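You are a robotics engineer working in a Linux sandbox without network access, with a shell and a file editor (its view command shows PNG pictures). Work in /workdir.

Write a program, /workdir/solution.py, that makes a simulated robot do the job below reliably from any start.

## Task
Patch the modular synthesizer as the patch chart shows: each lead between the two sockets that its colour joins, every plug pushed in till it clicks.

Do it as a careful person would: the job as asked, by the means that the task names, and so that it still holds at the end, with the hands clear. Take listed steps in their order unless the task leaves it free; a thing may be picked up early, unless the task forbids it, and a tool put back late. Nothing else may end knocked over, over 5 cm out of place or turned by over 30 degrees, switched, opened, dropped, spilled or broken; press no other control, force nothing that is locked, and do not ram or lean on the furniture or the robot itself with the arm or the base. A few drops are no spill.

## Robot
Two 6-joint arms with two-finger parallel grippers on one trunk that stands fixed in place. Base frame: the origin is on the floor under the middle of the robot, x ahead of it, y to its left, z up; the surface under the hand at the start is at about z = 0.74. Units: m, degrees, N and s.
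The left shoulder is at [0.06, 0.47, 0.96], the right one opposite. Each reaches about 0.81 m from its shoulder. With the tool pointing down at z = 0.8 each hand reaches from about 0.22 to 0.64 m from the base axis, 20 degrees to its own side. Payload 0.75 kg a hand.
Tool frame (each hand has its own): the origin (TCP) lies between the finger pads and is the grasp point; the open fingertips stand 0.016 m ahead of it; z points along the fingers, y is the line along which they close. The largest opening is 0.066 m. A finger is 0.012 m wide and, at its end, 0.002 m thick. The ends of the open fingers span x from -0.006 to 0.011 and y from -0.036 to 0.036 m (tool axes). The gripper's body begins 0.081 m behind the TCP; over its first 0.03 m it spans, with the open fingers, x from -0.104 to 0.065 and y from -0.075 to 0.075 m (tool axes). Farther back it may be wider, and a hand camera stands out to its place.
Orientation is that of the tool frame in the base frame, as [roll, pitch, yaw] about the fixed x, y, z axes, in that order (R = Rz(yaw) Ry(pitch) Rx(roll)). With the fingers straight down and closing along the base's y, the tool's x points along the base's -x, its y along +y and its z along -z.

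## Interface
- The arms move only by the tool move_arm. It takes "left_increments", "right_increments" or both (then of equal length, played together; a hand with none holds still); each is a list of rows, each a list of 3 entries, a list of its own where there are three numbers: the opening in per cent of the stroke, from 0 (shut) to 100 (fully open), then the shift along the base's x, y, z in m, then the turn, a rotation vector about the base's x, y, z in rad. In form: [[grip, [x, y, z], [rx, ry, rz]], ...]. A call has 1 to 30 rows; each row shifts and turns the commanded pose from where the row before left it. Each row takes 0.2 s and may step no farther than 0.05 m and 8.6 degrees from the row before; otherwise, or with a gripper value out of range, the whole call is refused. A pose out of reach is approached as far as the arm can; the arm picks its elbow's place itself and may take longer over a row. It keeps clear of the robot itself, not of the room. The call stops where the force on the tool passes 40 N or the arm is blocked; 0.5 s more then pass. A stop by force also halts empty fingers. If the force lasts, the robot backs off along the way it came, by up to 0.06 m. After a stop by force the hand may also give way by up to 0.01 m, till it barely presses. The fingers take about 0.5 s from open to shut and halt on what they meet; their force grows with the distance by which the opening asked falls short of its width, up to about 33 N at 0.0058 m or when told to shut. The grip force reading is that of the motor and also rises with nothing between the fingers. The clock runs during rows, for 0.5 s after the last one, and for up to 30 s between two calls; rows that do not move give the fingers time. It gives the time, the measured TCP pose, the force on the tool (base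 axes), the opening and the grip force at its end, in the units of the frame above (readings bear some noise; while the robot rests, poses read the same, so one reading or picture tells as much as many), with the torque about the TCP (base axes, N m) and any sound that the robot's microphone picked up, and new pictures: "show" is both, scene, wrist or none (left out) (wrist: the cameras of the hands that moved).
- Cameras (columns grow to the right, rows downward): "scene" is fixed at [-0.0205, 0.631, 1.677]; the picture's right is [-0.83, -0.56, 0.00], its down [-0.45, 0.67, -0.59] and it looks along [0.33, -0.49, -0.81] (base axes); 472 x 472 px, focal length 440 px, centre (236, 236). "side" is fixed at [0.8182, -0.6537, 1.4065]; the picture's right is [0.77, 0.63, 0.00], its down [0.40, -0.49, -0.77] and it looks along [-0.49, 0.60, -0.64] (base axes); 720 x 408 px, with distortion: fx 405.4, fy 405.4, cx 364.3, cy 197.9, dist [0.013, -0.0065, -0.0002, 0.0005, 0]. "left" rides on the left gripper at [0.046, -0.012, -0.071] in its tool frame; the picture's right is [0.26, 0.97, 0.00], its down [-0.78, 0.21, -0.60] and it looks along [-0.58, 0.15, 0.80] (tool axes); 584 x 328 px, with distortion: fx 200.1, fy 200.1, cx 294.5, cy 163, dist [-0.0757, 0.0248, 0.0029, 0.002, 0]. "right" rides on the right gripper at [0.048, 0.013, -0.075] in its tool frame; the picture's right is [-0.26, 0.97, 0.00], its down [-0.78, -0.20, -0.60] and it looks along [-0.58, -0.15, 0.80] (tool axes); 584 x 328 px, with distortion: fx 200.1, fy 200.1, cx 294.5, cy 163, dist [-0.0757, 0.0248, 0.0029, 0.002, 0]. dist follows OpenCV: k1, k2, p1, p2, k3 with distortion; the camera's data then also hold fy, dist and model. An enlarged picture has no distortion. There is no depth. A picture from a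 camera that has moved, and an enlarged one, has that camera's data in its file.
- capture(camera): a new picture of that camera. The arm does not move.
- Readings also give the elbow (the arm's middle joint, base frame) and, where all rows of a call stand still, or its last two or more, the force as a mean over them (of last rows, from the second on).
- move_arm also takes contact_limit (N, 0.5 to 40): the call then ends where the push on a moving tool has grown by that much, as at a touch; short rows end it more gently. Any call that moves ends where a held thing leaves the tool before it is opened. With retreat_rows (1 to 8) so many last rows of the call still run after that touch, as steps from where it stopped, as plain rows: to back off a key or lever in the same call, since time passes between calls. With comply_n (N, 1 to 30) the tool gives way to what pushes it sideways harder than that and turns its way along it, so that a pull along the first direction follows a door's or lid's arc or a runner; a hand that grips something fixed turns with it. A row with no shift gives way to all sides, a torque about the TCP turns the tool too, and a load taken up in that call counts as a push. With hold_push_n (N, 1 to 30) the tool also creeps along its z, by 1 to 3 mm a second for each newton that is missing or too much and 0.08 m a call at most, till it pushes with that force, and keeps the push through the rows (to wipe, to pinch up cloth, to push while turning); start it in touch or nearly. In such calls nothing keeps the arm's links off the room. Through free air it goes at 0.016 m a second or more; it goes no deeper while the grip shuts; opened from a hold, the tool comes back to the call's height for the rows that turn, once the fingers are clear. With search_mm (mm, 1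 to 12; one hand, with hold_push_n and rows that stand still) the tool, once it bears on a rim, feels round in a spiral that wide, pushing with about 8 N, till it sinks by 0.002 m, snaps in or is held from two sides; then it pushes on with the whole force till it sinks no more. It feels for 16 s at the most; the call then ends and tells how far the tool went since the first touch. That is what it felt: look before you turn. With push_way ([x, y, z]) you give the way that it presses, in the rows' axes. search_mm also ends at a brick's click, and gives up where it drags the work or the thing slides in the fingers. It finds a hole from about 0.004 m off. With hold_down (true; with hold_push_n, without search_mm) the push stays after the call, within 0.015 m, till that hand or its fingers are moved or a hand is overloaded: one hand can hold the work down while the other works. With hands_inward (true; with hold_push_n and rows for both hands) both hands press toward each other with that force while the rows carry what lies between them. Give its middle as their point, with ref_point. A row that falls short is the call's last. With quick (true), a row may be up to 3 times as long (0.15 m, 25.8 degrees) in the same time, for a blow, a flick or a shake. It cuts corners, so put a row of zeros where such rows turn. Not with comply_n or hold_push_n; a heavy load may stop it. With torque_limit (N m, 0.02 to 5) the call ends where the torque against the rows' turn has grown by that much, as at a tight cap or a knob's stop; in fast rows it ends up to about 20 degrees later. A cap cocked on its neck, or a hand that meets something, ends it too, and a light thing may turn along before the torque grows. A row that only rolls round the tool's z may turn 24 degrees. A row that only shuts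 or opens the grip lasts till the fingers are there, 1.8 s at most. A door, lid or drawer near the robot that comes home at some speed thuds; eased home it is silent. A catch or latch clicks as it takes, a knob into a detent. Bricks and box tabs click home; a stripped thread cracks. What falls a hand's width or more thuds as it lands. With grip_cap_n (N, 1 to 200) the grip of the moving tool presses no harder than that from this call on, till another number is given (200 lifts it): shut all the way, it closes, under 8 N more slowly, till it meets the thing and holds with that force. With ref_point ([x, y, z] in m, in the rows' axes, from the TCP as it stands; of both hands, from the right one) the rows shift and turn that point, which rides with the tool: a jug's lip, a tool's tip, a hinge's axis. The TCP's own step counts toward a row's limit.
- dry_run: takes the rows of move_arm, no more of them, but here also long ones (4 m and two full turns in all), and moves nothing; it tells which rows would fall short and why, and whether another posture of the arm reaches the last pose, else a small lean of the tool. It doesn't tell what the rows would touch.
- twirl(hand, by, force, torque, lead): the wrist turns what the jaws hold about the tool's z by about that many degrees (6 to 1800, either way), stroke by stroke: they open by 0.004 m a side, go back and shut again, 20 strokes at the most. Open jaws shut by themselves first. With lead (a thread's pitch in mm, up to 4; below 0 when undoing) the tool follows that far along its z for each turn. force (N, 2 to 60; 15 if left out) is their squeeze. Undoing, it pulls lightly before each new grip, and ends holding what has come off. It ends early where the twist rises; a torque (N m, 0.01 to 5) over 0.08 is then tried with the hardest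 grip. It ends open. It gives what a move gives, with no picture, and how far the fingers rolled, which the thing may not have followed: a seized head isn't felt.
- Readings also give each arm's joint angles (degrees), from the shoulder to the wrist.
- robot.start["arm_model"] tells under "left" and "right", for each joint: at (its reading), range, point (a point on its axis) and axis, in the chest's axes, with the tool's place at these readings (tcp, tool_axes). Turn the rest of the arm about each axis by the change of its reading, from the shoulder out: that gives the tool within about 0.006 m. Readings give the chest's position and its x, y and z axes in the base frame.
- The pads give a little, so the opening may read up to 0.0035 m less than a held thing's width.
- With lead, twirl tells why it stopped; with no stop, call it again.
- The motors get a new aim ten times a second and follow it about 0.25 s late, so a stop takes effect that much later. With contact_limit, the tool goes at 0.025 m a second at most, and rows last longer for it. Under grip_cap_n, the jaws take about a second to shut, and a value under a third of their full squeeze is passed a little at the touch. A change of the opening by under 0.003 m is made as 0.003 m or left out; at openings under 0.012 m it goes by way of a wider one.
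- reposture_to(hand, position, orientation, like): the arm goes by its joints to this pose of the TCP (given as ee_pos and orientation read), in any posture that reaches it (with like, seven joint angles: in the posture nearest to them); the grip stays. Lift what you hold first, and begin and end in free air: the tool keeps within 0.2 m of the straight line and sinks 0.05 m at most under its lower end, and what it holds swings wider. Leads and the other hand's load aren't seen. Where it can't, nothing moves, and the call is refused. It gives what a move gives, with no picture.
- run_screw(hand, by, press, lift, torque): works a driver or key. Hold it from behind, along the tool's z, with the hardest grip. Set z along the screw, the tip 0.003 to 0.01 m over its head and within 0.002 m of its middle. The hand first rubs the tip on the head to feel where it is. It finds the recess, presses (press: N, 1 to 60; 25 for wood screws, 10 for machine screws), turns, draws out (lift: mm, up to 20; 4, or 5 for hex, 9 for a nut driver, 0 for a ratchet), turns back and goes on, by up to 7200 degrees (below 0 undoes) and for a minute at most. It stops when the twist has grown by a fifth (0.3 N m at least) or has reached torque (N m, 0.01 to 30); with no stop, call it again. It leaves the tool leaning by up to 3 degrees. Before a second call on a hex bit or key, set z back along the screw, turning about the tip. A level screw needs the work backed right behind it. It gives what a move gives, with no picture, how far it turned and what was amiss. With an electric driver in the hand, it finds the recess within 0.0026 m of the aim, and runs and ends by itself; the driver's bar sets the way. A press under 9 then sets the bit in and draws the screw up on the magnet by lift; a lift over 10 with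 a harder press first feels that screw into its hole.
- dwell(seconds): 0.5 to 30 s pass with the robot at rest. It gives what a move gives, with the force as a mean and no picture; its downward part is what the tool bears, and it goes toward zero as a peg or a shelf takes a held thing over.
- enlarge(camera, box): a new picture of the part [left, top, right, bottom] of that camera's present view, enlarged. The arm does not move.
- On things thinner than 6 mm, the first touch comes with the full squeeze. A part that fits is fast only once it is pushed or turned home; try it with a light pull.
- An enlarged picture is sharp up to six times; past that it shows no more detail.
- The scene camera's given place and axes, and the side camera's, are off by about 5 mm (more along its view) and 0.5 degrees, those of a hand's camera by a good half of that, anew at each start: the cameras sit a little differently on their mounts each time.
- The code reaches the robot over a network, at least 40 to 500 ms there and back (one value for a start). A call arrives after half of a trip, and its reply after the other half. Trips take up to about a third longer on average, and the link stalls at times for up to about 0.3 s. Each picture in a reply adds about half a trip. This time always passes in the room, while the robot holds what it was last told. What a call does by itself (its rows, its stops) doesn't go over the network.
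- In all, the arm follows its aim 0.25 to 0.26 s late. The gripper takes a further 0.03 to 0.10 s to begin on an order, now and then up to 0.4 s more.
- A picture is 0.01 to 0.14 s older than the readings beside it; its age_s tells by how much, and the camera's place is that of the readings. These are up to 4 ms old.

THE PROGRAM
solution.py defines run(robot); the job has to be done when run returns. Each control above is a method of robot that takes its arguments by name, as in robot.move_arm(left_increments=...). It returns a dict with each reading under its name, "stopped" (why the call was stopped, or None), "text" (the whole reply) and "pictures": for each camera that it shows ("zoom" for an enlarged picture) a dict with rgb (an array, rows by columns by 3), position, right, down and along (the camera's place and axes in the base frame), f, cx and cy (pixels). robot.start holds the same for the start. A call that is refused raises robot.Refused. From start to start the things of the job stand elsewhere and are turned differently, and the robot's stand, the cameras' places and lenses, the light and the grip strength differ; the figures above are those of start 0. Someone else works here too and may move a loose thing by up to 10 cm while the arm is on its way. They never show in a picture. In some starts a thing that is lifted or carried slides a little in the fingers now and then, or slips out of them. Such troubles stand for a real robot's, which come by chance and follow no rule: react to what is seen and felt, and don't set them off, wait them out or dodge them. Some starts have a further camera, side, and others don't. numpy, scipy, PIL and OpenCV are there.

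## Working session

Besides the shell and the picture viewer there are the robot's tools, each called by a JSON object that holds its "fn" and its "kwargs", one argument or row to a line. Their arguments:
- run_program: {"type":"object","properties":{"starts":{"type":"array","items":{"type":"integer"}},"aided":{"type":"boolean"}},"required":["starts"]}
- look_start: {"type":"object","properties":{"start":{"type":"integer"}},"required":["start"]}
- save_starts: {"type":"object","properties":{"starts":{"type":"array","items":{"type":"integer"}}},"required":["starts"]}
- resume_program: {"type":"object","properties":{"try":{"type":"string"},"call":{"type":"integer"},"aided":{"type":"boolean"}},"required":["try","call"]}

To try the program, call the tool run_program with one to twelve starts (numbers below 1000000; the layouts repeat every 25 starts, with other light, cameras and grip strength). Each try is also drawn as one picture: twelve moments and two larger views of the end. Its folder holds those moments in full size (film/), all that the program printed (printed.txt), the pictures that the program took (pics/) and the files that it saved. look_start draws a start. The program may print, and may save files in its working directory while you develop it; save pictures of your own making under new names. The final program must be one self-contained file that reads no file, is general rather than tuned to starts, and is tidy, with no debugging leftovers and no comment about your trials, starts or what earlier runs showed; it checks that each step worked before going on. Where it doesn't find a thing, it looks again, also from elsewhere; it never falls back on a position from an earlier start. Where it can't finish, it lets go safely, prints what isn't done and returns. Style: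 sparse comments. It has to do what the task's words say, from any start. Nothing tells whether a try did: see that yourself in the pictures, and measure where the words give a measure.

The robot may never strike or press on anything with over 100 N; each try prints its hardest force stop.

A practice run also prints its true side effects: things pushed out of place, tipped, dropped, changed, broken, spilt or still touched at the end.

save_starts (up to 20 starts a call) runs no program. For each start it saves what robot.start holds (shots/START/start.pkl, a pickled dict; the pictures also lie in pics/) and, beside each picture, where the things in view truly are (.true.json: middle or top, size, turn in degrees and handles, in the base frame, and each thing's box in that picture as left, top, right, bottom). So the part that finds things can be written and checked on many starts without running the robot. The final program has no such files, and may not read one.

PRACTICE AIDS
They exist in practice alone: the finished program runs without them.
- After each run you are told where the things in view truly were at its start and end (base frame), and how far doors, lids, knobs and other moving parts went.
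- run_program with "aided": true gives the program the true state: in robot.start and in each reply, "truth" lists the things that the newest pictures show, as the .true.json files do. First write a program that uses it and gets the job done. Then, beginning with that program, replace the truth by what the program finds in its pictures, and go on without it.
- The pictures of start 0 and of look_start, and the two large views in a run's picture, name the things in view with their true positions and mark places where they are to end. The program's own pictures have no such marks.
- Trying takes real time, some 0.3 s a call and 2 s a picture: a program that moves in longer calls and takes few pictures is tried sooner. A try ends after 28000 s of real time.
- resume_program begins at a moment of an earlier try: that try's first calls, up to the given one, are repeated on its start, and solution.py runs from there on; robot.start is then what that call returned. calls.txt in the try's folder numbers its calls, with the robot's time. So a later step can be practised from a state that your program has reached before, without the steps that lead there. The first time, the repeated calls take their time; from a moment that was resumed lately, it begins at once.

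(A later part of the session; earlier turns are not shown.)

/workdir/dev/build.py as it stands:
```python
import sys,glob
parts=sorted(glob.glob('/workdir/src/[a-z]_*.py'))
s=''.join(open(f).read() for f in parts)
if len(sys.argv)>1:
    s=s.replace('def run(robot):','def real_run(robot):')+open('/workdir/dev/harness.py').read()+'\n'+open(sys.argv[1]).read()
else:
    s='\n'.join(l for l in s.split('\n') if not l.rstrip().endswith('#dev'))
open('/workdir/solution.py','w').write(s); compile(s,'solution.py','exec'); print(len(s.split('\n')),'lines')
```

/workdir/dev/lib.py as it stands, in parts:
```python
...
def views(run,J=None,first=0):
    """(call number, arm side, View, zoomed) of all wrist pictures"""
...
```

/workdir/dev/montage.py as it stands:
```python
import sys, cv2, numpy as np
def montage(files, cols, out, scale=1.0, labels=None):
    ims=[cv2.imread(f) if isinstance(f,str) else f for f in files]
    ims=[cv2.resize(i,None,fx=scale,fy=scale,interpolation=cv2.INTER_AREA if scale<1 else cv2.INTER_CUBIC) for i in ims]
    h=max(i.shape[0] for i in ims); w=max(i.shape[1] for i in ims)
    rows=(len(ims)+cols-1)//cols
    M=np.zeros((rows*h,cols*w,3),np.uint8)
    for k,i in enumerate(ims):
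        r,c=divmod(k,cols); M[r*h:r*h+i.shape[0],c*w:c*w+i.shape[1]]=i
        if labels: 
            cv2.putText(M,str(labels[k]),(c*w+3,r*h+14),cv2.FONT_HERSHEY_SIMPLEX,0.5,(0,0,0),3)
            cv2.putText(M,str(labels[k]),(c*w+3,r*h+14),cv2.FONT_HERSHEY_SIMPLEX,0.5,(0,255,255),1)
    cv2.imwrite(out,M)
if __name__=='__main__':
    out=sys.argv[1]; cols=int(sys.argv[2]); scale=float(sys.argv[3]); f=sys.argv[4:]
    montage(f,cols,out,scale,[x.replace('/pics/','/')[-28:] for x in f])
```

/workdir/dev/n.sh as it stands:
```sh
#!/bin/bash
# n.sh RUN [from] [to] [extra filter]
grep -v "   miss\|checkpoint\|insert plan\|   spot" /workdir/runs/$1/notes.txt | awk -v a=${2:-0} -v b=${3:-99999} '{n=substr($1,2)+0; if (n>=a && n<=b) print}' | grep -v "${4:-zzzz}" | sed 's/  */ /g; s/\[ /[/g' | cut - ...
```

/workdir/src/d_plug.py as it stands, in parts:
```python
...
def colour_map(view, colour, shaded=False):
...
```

View /workdir/view/m1.png

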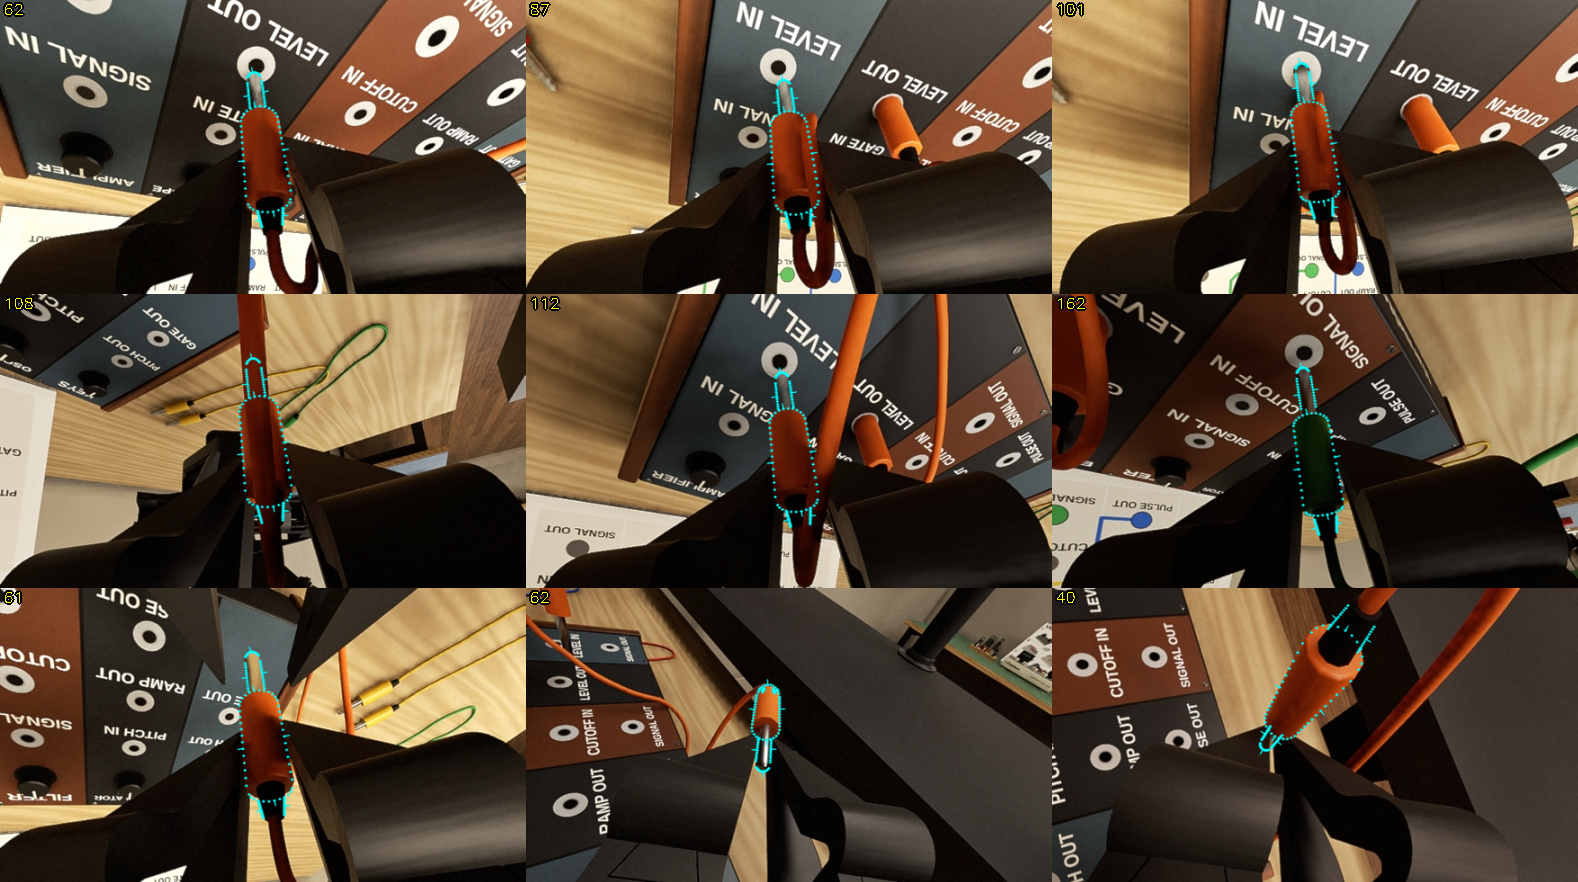

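```bash
cd /workdir && cat dev/f1.py dev/c8.py dev/fake.py dev/draw.py; ls runs | tail -30; ls runs/015_start13; nproc; free -g
```

```text
from lib import *
import time
cases=[('015_start11','right','orange',[4.36,0,7.13],24,[47,60,62]),('015_start11','right','orange',[4.86,0,8.23],21.1,[83,87,89,93,95,97,101,103]),
 ('015_start13','right','orange',[10.01,0,9.97],None,[108,112,114]),('015_start13','right','green',[3.79,0,6.21],33.1,[146,160,162]),('013_start11','right','orange',[4.82,0,8.79],23.7,[61]),
 ('015_start0','left','orange',[38.06,0,5.46],-85.5,[56,62]),('015_start4','left','orange',[30.32,0,-4.92],-51.4,[38,40])]
ims=[];lab=[]
for run,side,c,p,a,calls in cases:
    J=state(run); anchor=pose(np.array(p)/1000)@ry((a or 24)*DEG)
    for i,s,v,z in views(run,J,calls[0]):
        if i in calls and z:
            arm=getattr(J,side); t=time.time()
            plug,sc=fit_plug([v],c,slipped(arm.tool@anchor,grip_place(anchor)),np.full(5,3.0),True); h=inv(arm.tool)@plug
            print(run,i,place(h)*1000,round(grip_angle(h)/DEG,1),'tip',ends(h)[1]*1000,round(sc,2),round(time.time()-t,2))
            if i in (87,101,108,112,162,62,61,40): ims.append(draw_plug(v,plug)); lab.append(str(i))
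montage(ims,3,'view/m1.png',0.9,lab)
from lib import *
import time
for run in [f'014_start{s}' for s in (0,6,7,16,21)]:
    T=pickle.load(open(f'runs/{run}/plugs.pkl','rb')); J=state(run); J.last_seen={}
    for i,side,v,z in views(run,J,28):
        if z: continue
        t0=time.time(); line=f'{run} {i}'
        for c in COLOURS:
            P=np.array([t['centre'] for t in T if t['name'].startswith(c)])
            vis=[p for p in P if v.shows(p,6) and sample(v.rgb,v.project(p[None])).max()>50]
            F=J.spot(v,c); good=[f for f in F if norm(P-place(f)-0.01*axis(f)).min()<0.016 and axis(f)[0]>0.6]
            if vis or F: line+=f' | {c} {len(good)}/{len(vis)}'+(f' BAD{len(F)-len(good)}' if len(F)>len(good) else '')
        print(line,round(time.time()-t0,1))
"""A crude kinematic stand-in for the robot and a replayer of logs."""
import pickle, numpy as np, cv2
def unpack(r):
    r=dict(r); r['pictures']={k:dict(p,rgb=cv2.imdecode(p['rgb'],1)) for k,p in r.get('pictures',{}).items()}; return r
def load(run):
    f=open(f'/workdir/runs/{run}/log.pkl','rb'); st=unpack(pickle.load(f)); L=[('none',{},{})]*st.get('first',0)
    while True:
        try: L.append(pickle.load(f))
        except (EOFError,pickle.UnpicklingError): break
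    return st,L
class End(BaseException): pass
class Replay:
    is_replay=True
    class Refused(Exception): pass
    def __init__(s,run,n=0,stop=None): s.start,s.L=load(run); s.n=n; s.time=0; s.stop=stop or len(s.L); s.last=s.start
    def __getattr__(s,name):
        def call(**k):
            if s.n>=s.stop: raise End('end of log')
            nm,kk,r=s.L[s.n]; s.n+=1
            if nm!=name: raise End(f'call {s.n}: log has {nm}, asked {name}')
            s.time=r.get('time',s.time); s.last=unpack(r); return s.last
        return call
def draw_plug(view,plug,im=None,s=1,col=(255,255,0)):
    if im is None: im=cv2.resize(view.rgb[...,::-1].copy(),None,fx=s,fy=s,interpolation=cv2.INTER_CUBIC)
    px,n=outline(plug,view,12,1,1); px=px.reshape(-1,2); n=n.reshape(-1,2)
    for k,p in enumerate(px):
        if np.isfinite(p).all() and abs(p).max()<5000:
            f=lambda p: tuple((((p+.5)*s-.5)*16).astype(int).tolist())
            cv2.circle(im,f(p),14,col,-1,cv2.LINE_AA,4)
            if k%12==6: cv2.line(im,f(p),f(p+6*n[k]),col,1,cv2.LINE_AA,4)
    return im
003_start1
004_start11
004_start2
005_start11
006_start0
006_start11
006_start4
006_start7
007_start0
007_start11
008_start11
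009_start11
010_start11
011_start11
012_start11
013_start11
014_start0
014_start13
014_start16
014_start20
014_start21
014_start4
014_start6
014_start7
015_start0
015_start11
015_start13
015_start4
calls.txt
film
film.png
log.pkl
notes.txt
pics
printed.txt
snap_097_side.jpg
snap_125_side.jpg
snap_163_side.jpg
snap_168_side.jpg
snap_173_side.jpg
solution.py
state_108.pkl
state_111.pkl
state_125.pkl
state_135.pkl
state_146.pkl
state_159.pkl
state_163.pkl
state_166.pkl
state_168.pkl
state_171.pkl
state_25.pkl
state_57.pkl
state_67.pkl
state_83.pkl
state_97.pkl
2
               total        used        free      shared  buff/cache   available
Mem:               3           0           3           0           0           3
Swap:              0           0           0
```

```bash
cd /workdir && python3 dev/h9.py 2>&1 | tail -10; cat dev/edit.py; cat dev/resume.py; W=150 dev/n.sh 015_start13 25 125 | head -70
```

```text
-90 70 pos [ 231. -105.  944.] rolls [82. 25.] val 9.2 giver [-93.  79.  21.  80.  87.   9.] [ 0.98 -0.08 -0.18] taker [ 75.  53.  50. -24. 119.   0.] [ 0.18 -0.72 -0.67] 0.63
-60 70 pos [245. -40. 880.] rolls [-63.  10.] val 0.87 giver [-51.  74.  31. -60.  92.  -0.] [-0.78 -0.42 -0.47] taker [ 80.  63.  42. -32. 107. -33.] [ 0.42 -0.58 -0.7 ] 0.69
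-30 70 pos [303.  19. 918.] rolls [-15.   4.] val 0.22 giver [-53.  58.  36. -18.  92. -26.] [-0.3  -0.11 -0.95] taker [ 79.  63.  34. -43.  96. -68.] [ 0.63 -0.33 -0.71] 0.71
0 70 pos [298.  80. 923.] rolls [21.  1.] val 0.15 giver [-56.  59.  34.   2. 111. -51.] [-0.19  0.35 -0.92] taker [ 81.  58.  42. -46.  76. -88.] [ 0.71  0.01 -0.71] 0.71
30 70 pos [311.  81. 919.] rolls [26.  1.] val 0.19 giver [-50.  60.  34.  -6. 113. -75.] [-0.37  0.29 -0.88] taker [  76.   44.   69.  -48.   43. -104.] [ 0.61  0.36 -0.71] 0.71
60 70 pos [310. 110. 957.] rolls [25. -1.] val 0.37 giver [-43.  42.  59. -16. 101. -97.] [-0.45  0.05 -0.89] taker [  69.   40.   68.  -14.   28. -162.] [ 0.36  0.61 -0.71] 0.71
90 70 pos [323.  76. 932.] rolls [18. -1.] val 0.25 giver [ -44.   34.   74.  -22.   78. -124.] [-0.31 -0.2  -0.93] taker [ 56.  41.  73.  43.  35. 117.] [ 0.    0.71 -0.71] 0.71
120 70 pos [314.  71. 928.] rolls [-32.  -1.] val 0.27 giver [-73.  28.  89.  37.  65. 143.] [ 0.53  0.12 -0.84] taker [51. 51. 55. 47. 64. 93.] [-0.35  0.61 -0.71] 0.71
150 70 pos [295.  48. 921.] rolls [-24.  -2.] val 0.23 giver [-74.  39.  70.  25.  81. 123.] [ 0.36  0.26 -0.9 ] taker [50. 63. 33. 44. 91. 77.] [-0.61  0.36 -0.71] 0.71
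180 70 pos [249. -13. 908.] rolls [15. -5.] val 0.5 giver [-76.  33.  81.  10.  49. 102.] [ 0.2  -0.26 -0.94] taker [ 53.  62.  39.  37. 105.  51.] [-0.71  0.03 -0.71] 0.7
def sub(path,old,new,count=1):
    p='/workdir/src/'+path; s=open(p).read()
    assert s.count(old)>=1,('missing',old[:60]); assert count==0 or s.count(old)==count,('ambiguous',old[:60],s.count(old))
    open(p,'w').write(s.replace(old,new))
def cut(path,first,nxt,new):
    p='/workdir/src/'+path; s=open(p).read(); assert s.count(first)==1,('first',first,s.count(first))
    a=s.index(first); b=s.index(nxt,a+1) if nxt else len(s); open(p,'w').write(s[:a]+new+s[b:])
"""python3 dev/resume.py RUN N [extra code]: build a solution that goes on from a checkpoint"""
import sys,os,glob,pickle
run,n=sys.argv[1],int(sys.argv[2]); body=sys.argv[3] if len(sys.argv)>3 else 'J.work()'
assert os.path.exists(f'/workdir/runs/{run}/state_{n}.pkl')
root=sorted(d for d in glob.glob('/workdir/runs/*_'+run.split('_')[1]) if os.path.exists(d+'/log.pkl') and not pickle.load(open(d+'/log.pkl','rb')).get('first') and len(pickle.load(open(d+'/log.pkl','rb'))['pictures'])>2)[0]
open('/tmp/xr.py','w').write(f"""FIRST={n}
CAMS={{k:dict(p,rgb=cv2.imdecode(p['rgb'],1)) for k,p in pickle.load(open('{root}/log.pkl','rb'))['pictures'].items()}}
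def experiment(robot):
    J=restore('/workdir/runs/{run}/state_{n}.pkl',robot)
    {body}
""")
os.system('python3 /workdir/dev/build.py /tmp/xr.py')
[25 102s] chart [0.71 0.05 0.74] {'red': [(0, 0), (1, 0)], 'orange': [(3, 1), (4, 1)], 'yellow': [(0, 1), (3, 0)], 'green': [(2, 2), (4, 0)], 'blue': 
[49 177s] pick plan [0.06 -89.04] [10.13 33.95] 0.02 0.21 0 [-9.3 37.98 107.05 -0.16 35.16 -42.43]
[49 177s] pick plan [-0.01 -87.81] [10.06 34.05] 0.02 0.21 0 [-14.55 41.21 100.28 1.28 37.78 -48.54]
[51 181s] close [406.49 354.89 746.14] 738.67 [0.84 0.55 0.02] 0.94
[51 181s] pick plan [-0.14 -89.13] [8.63 35.02] 0.02 0.17 55 [-14.65 40.84 101.03 2.27 36.74 -49.75]
[54 187s] at pick [1.72 0.34 0.99] [-5.9 0.7 4. ]
[55 188s] gripped 4.80 [36.93 -0.52 7.4 ]
[57 190s] in hand left [37.46 0.03 6.99] -88.31 0.26 change [0.34 0.18 -0.54] [-0.26 1.27 -0. ] 0.90 4.80
[57 190s] handover plan [350.34 165.81 945.13] [15.47 -10.48 -41.98 -73.16] 0.31 [-20.72 50.43 75.31 -56.33 100.46 -50.52] [65.54 58.7 34.87 -0.19 43.
[59 197s] in hand left [37.46 0.16 7.22] -89.12 -0.19 change [0.09 0.05 -0.53] [0.19 0.46 0. ] 1.02 4.80
[61 203s] taker sees [0.36 -0.86 -1.69] [0.14 1.07 0. ] 1.03
[63 208s] at handover [0.31 -0.71 -1.12] [-5.9 -12.6 -0.3] [-3.7 2.5 1.1]
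[64 209s] gripped 13.70 [5.09 0.76 8.73]
[67 214s] in hand right [4.87 -0.09 7.92] 24.93 0.61 change [0.15 -0.11 -0.83] [-0.61 -0.17 0. ] 1.05 13.70
[72 230s] pick plan [0.24 -80.07] [12. 10.61] 0.03 0.78 0 [-17.18 35.09 113.55 -7.84 33.1 -67.16]
[74 236s] close [358.5 348.38 745.96] 738.67 [0.38 0.92 0.01] 1.07
[74 236s] pick plan [0.76 -94.29] [8.73 34.93] 0.02 0.23 0 [-13.23 34.74 114.13 -6.14 32.58 -75.67]
[77 242s] at pick [-0.66 -0.55 0.24] [-0.6 1.3 10.6]
[78 243s] gripped 4.80 [39.2 0.56 11.09]
[80 245s] in hand left [39.71 0.11 10.7 ] -94.34 -0.18 change [-0.47 -0.01 -0.49] [0.18 -0.06 -0. ] 1.06 4.80
[80 245s] stand by [361.67 284.59 921.58] [11.9 -11.06 -31.34] 0.11
[84 255s] in hand right [4.84 -0.16 7.84] 25.63 0.55 change [0.13 -0.17 -0.91] [-0.55 0.53 -0. ] 0.98 13.70
[84 255s] ring [-0.11 -0.24 0. ] 0.8666667 tip [-0.25 0.32 13.92]
[86 258s] in hand right [4.96 -0.06 7.74] 25.07 0.35 change [0.3 -0.07 -0.95] [-0.35 -0.04 0. ] 1.04 13.70
[86 258s] ring [-0.45 -0.36 0. ] 0.81666666 tip [-0.1 0.26 4.1 ]
[87 261s] down [0.07 0.7 28.37] [-8. -9.2 0.3]
[88 265s] press 2 [-0.26 0.1 22.76] [2.8 2.4 2.6] 0
[89 268s] press 2 [-0.28 0.5 18.46] [0.5 1.4 5.3] 0
[90 272s] press 6 [-0.65 -0.73 12.35] [-2.3 -1.6 5.3] 0
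[91 275s] press 10 [-0.28 0.18 10.64] [-3.6 -3.4 12.4] 0
[92 278s] press 14 [0.02 0.35 3.03] [2.5 2.4 12.5] 0
[93 282s] # None ['heard: snap']
[93 282s] press 17 [-0.09 0.13 -0.14] [3.7 4.9 21.2] 1
[97 288s] handover plan [345.1 176.63 957.12] [18.69 -9.03 -47.58 -71.7 ] 0.38 [-17.73 47.08 83.06 -60.71 99.28 -50.26] [65.89 59.07 33.01 1.71 42.38 
[99 292s] in hand left [39.74 0.12 10.56] -94.27 0.07 change [-0.57 0.16 -0.5 ] [-0.07 0. -0. ] 1.03 4.80
[101 297s] taker sees [0.8 -0.51 -2.13] [-0.31 0.36 -0. ] 0.73
[104 303s] at handover [-4.55 2.14 -2.42] [0.2 0.7 1.5] [3.8 -1.4 -2.6]
[105 304s] gripped 13.30 [10.01 -2.14 9.97]
[108 309s] in hand right [10.9 -0.07 9.21] 24.02 -0.39 change [1.23 -0.04 -0.3 ] [0.39 -1.32 -0. ] 0.80 13.30
[112 320s] in hand right [10.47 -0.09 9.55] 26.15 -0.16 change [0.53 -0.08 -0.18] [0.16 0.81 0. ] 0.93 13.30
[112 320s] ring [0.07 0.36 0. ] 0.81666666 tip [-0.87 -0.88 13.47]
[114 323s] in hand right [10.25 -0.13 9.72] 26.97 0.13 change [0.2 -0.14 -0.12] [-0.13 1.63 -0. ] 0.94 13.30
[114 323s] ring [-0.22 -0.1 0. ] 0.8 tip [0.74 -2.02 -0.88]
[115 325s] down [-0.48 -0.46 24.01] [7.1 8.5 -3.4]
[116 329s] press 2 [-0.92 -0.16 19.63] [-0.6 -0.5 5.3] 1
[117 332s] press 6 [-0.85 0.04 15.43] [0.5 -1.1 7.5] 1
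[118 336s] press 10 [-0.34 0.31 11.73] [2.2 2.3 11.1] 1
[119 339s] press 14 [0.05 0.01 9.34] [-2.4 -2.3 15.2] 1
[120 342s] press 17 [0.16 0.09 1.61] [3.1 3.7 13.9] 1
[121 346s] # None ['heard: snap']
[121 346s] press 19 [0.64 0.39 -1.08] [2. 1.9 23.1] 2
```

```bash
cd /workdir && cat > dev/s1.py <<'EOF'
from lib import *
ims=[];lab=[]
for run in [f'014_start{s}' for s in (0,4,6,7,13,16,20,21)]:
    n=0
    for i,side,v,z in views(run,None,26):
        if not z and n<1 and side=='left':
            ims.append(cv2.resize(v.rgb[:230,90:500,::-1],None,fx=1.9,fy=1.9,interpolation=cv2.INTER_CUBIC)); lab.append(f'{run} {i}'); n+=1
montage(ims,2,'view/m1.png',1,lab)
EOF
python3 dev/s1.py
```

```text
Traceback (most recent call last):
  File "/workdir/dev/s1.py", line 5, in <module>
    for i,side,v,z in views(run,None,26):
                      ~~~~~^^^^^^^^^^^^^
  File "/workdir/dev/lib.py", line 17, in views
    st,L=load(run); J=J or state(run); cast={}
                           ~~~~~^^^^^
  File "/workdir/dev/lib.py", line 13, in state
    n=ns[0] if n is None else max([m for m in ns if m<=n] or ns[:1])
      ~~^^^
IndexError: list index out of range
```

```bash
cd /workdir && cat > dev/s1.py <<'EOF'
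from lib import *
ims=[];lab=[]
for run in [f'014_start{s}' for s in (0,6,7,16,21)]+['015_start11','015_start4','015_start13']:
    n=0
    for i,side,v,z in views(run,None,26):
        m=[colour_map(v,c).sum() for c in ('orange','green','yellow')]
        if not z and n<1 and side=='left' and min(m)>300:
            ims.append(cv2.resize(v.rgb[:230,90:500,::-1],None,fx=1.9,fy=1.9,interpolation=cv2.INTER_CUBIC)); lab.append(f'{run} {i}'); n+=1
montage(ims,2,'view/m1.png',1,lab); print(len(ims))
EOF
python3 dev/s1.py
```

```text
7
```

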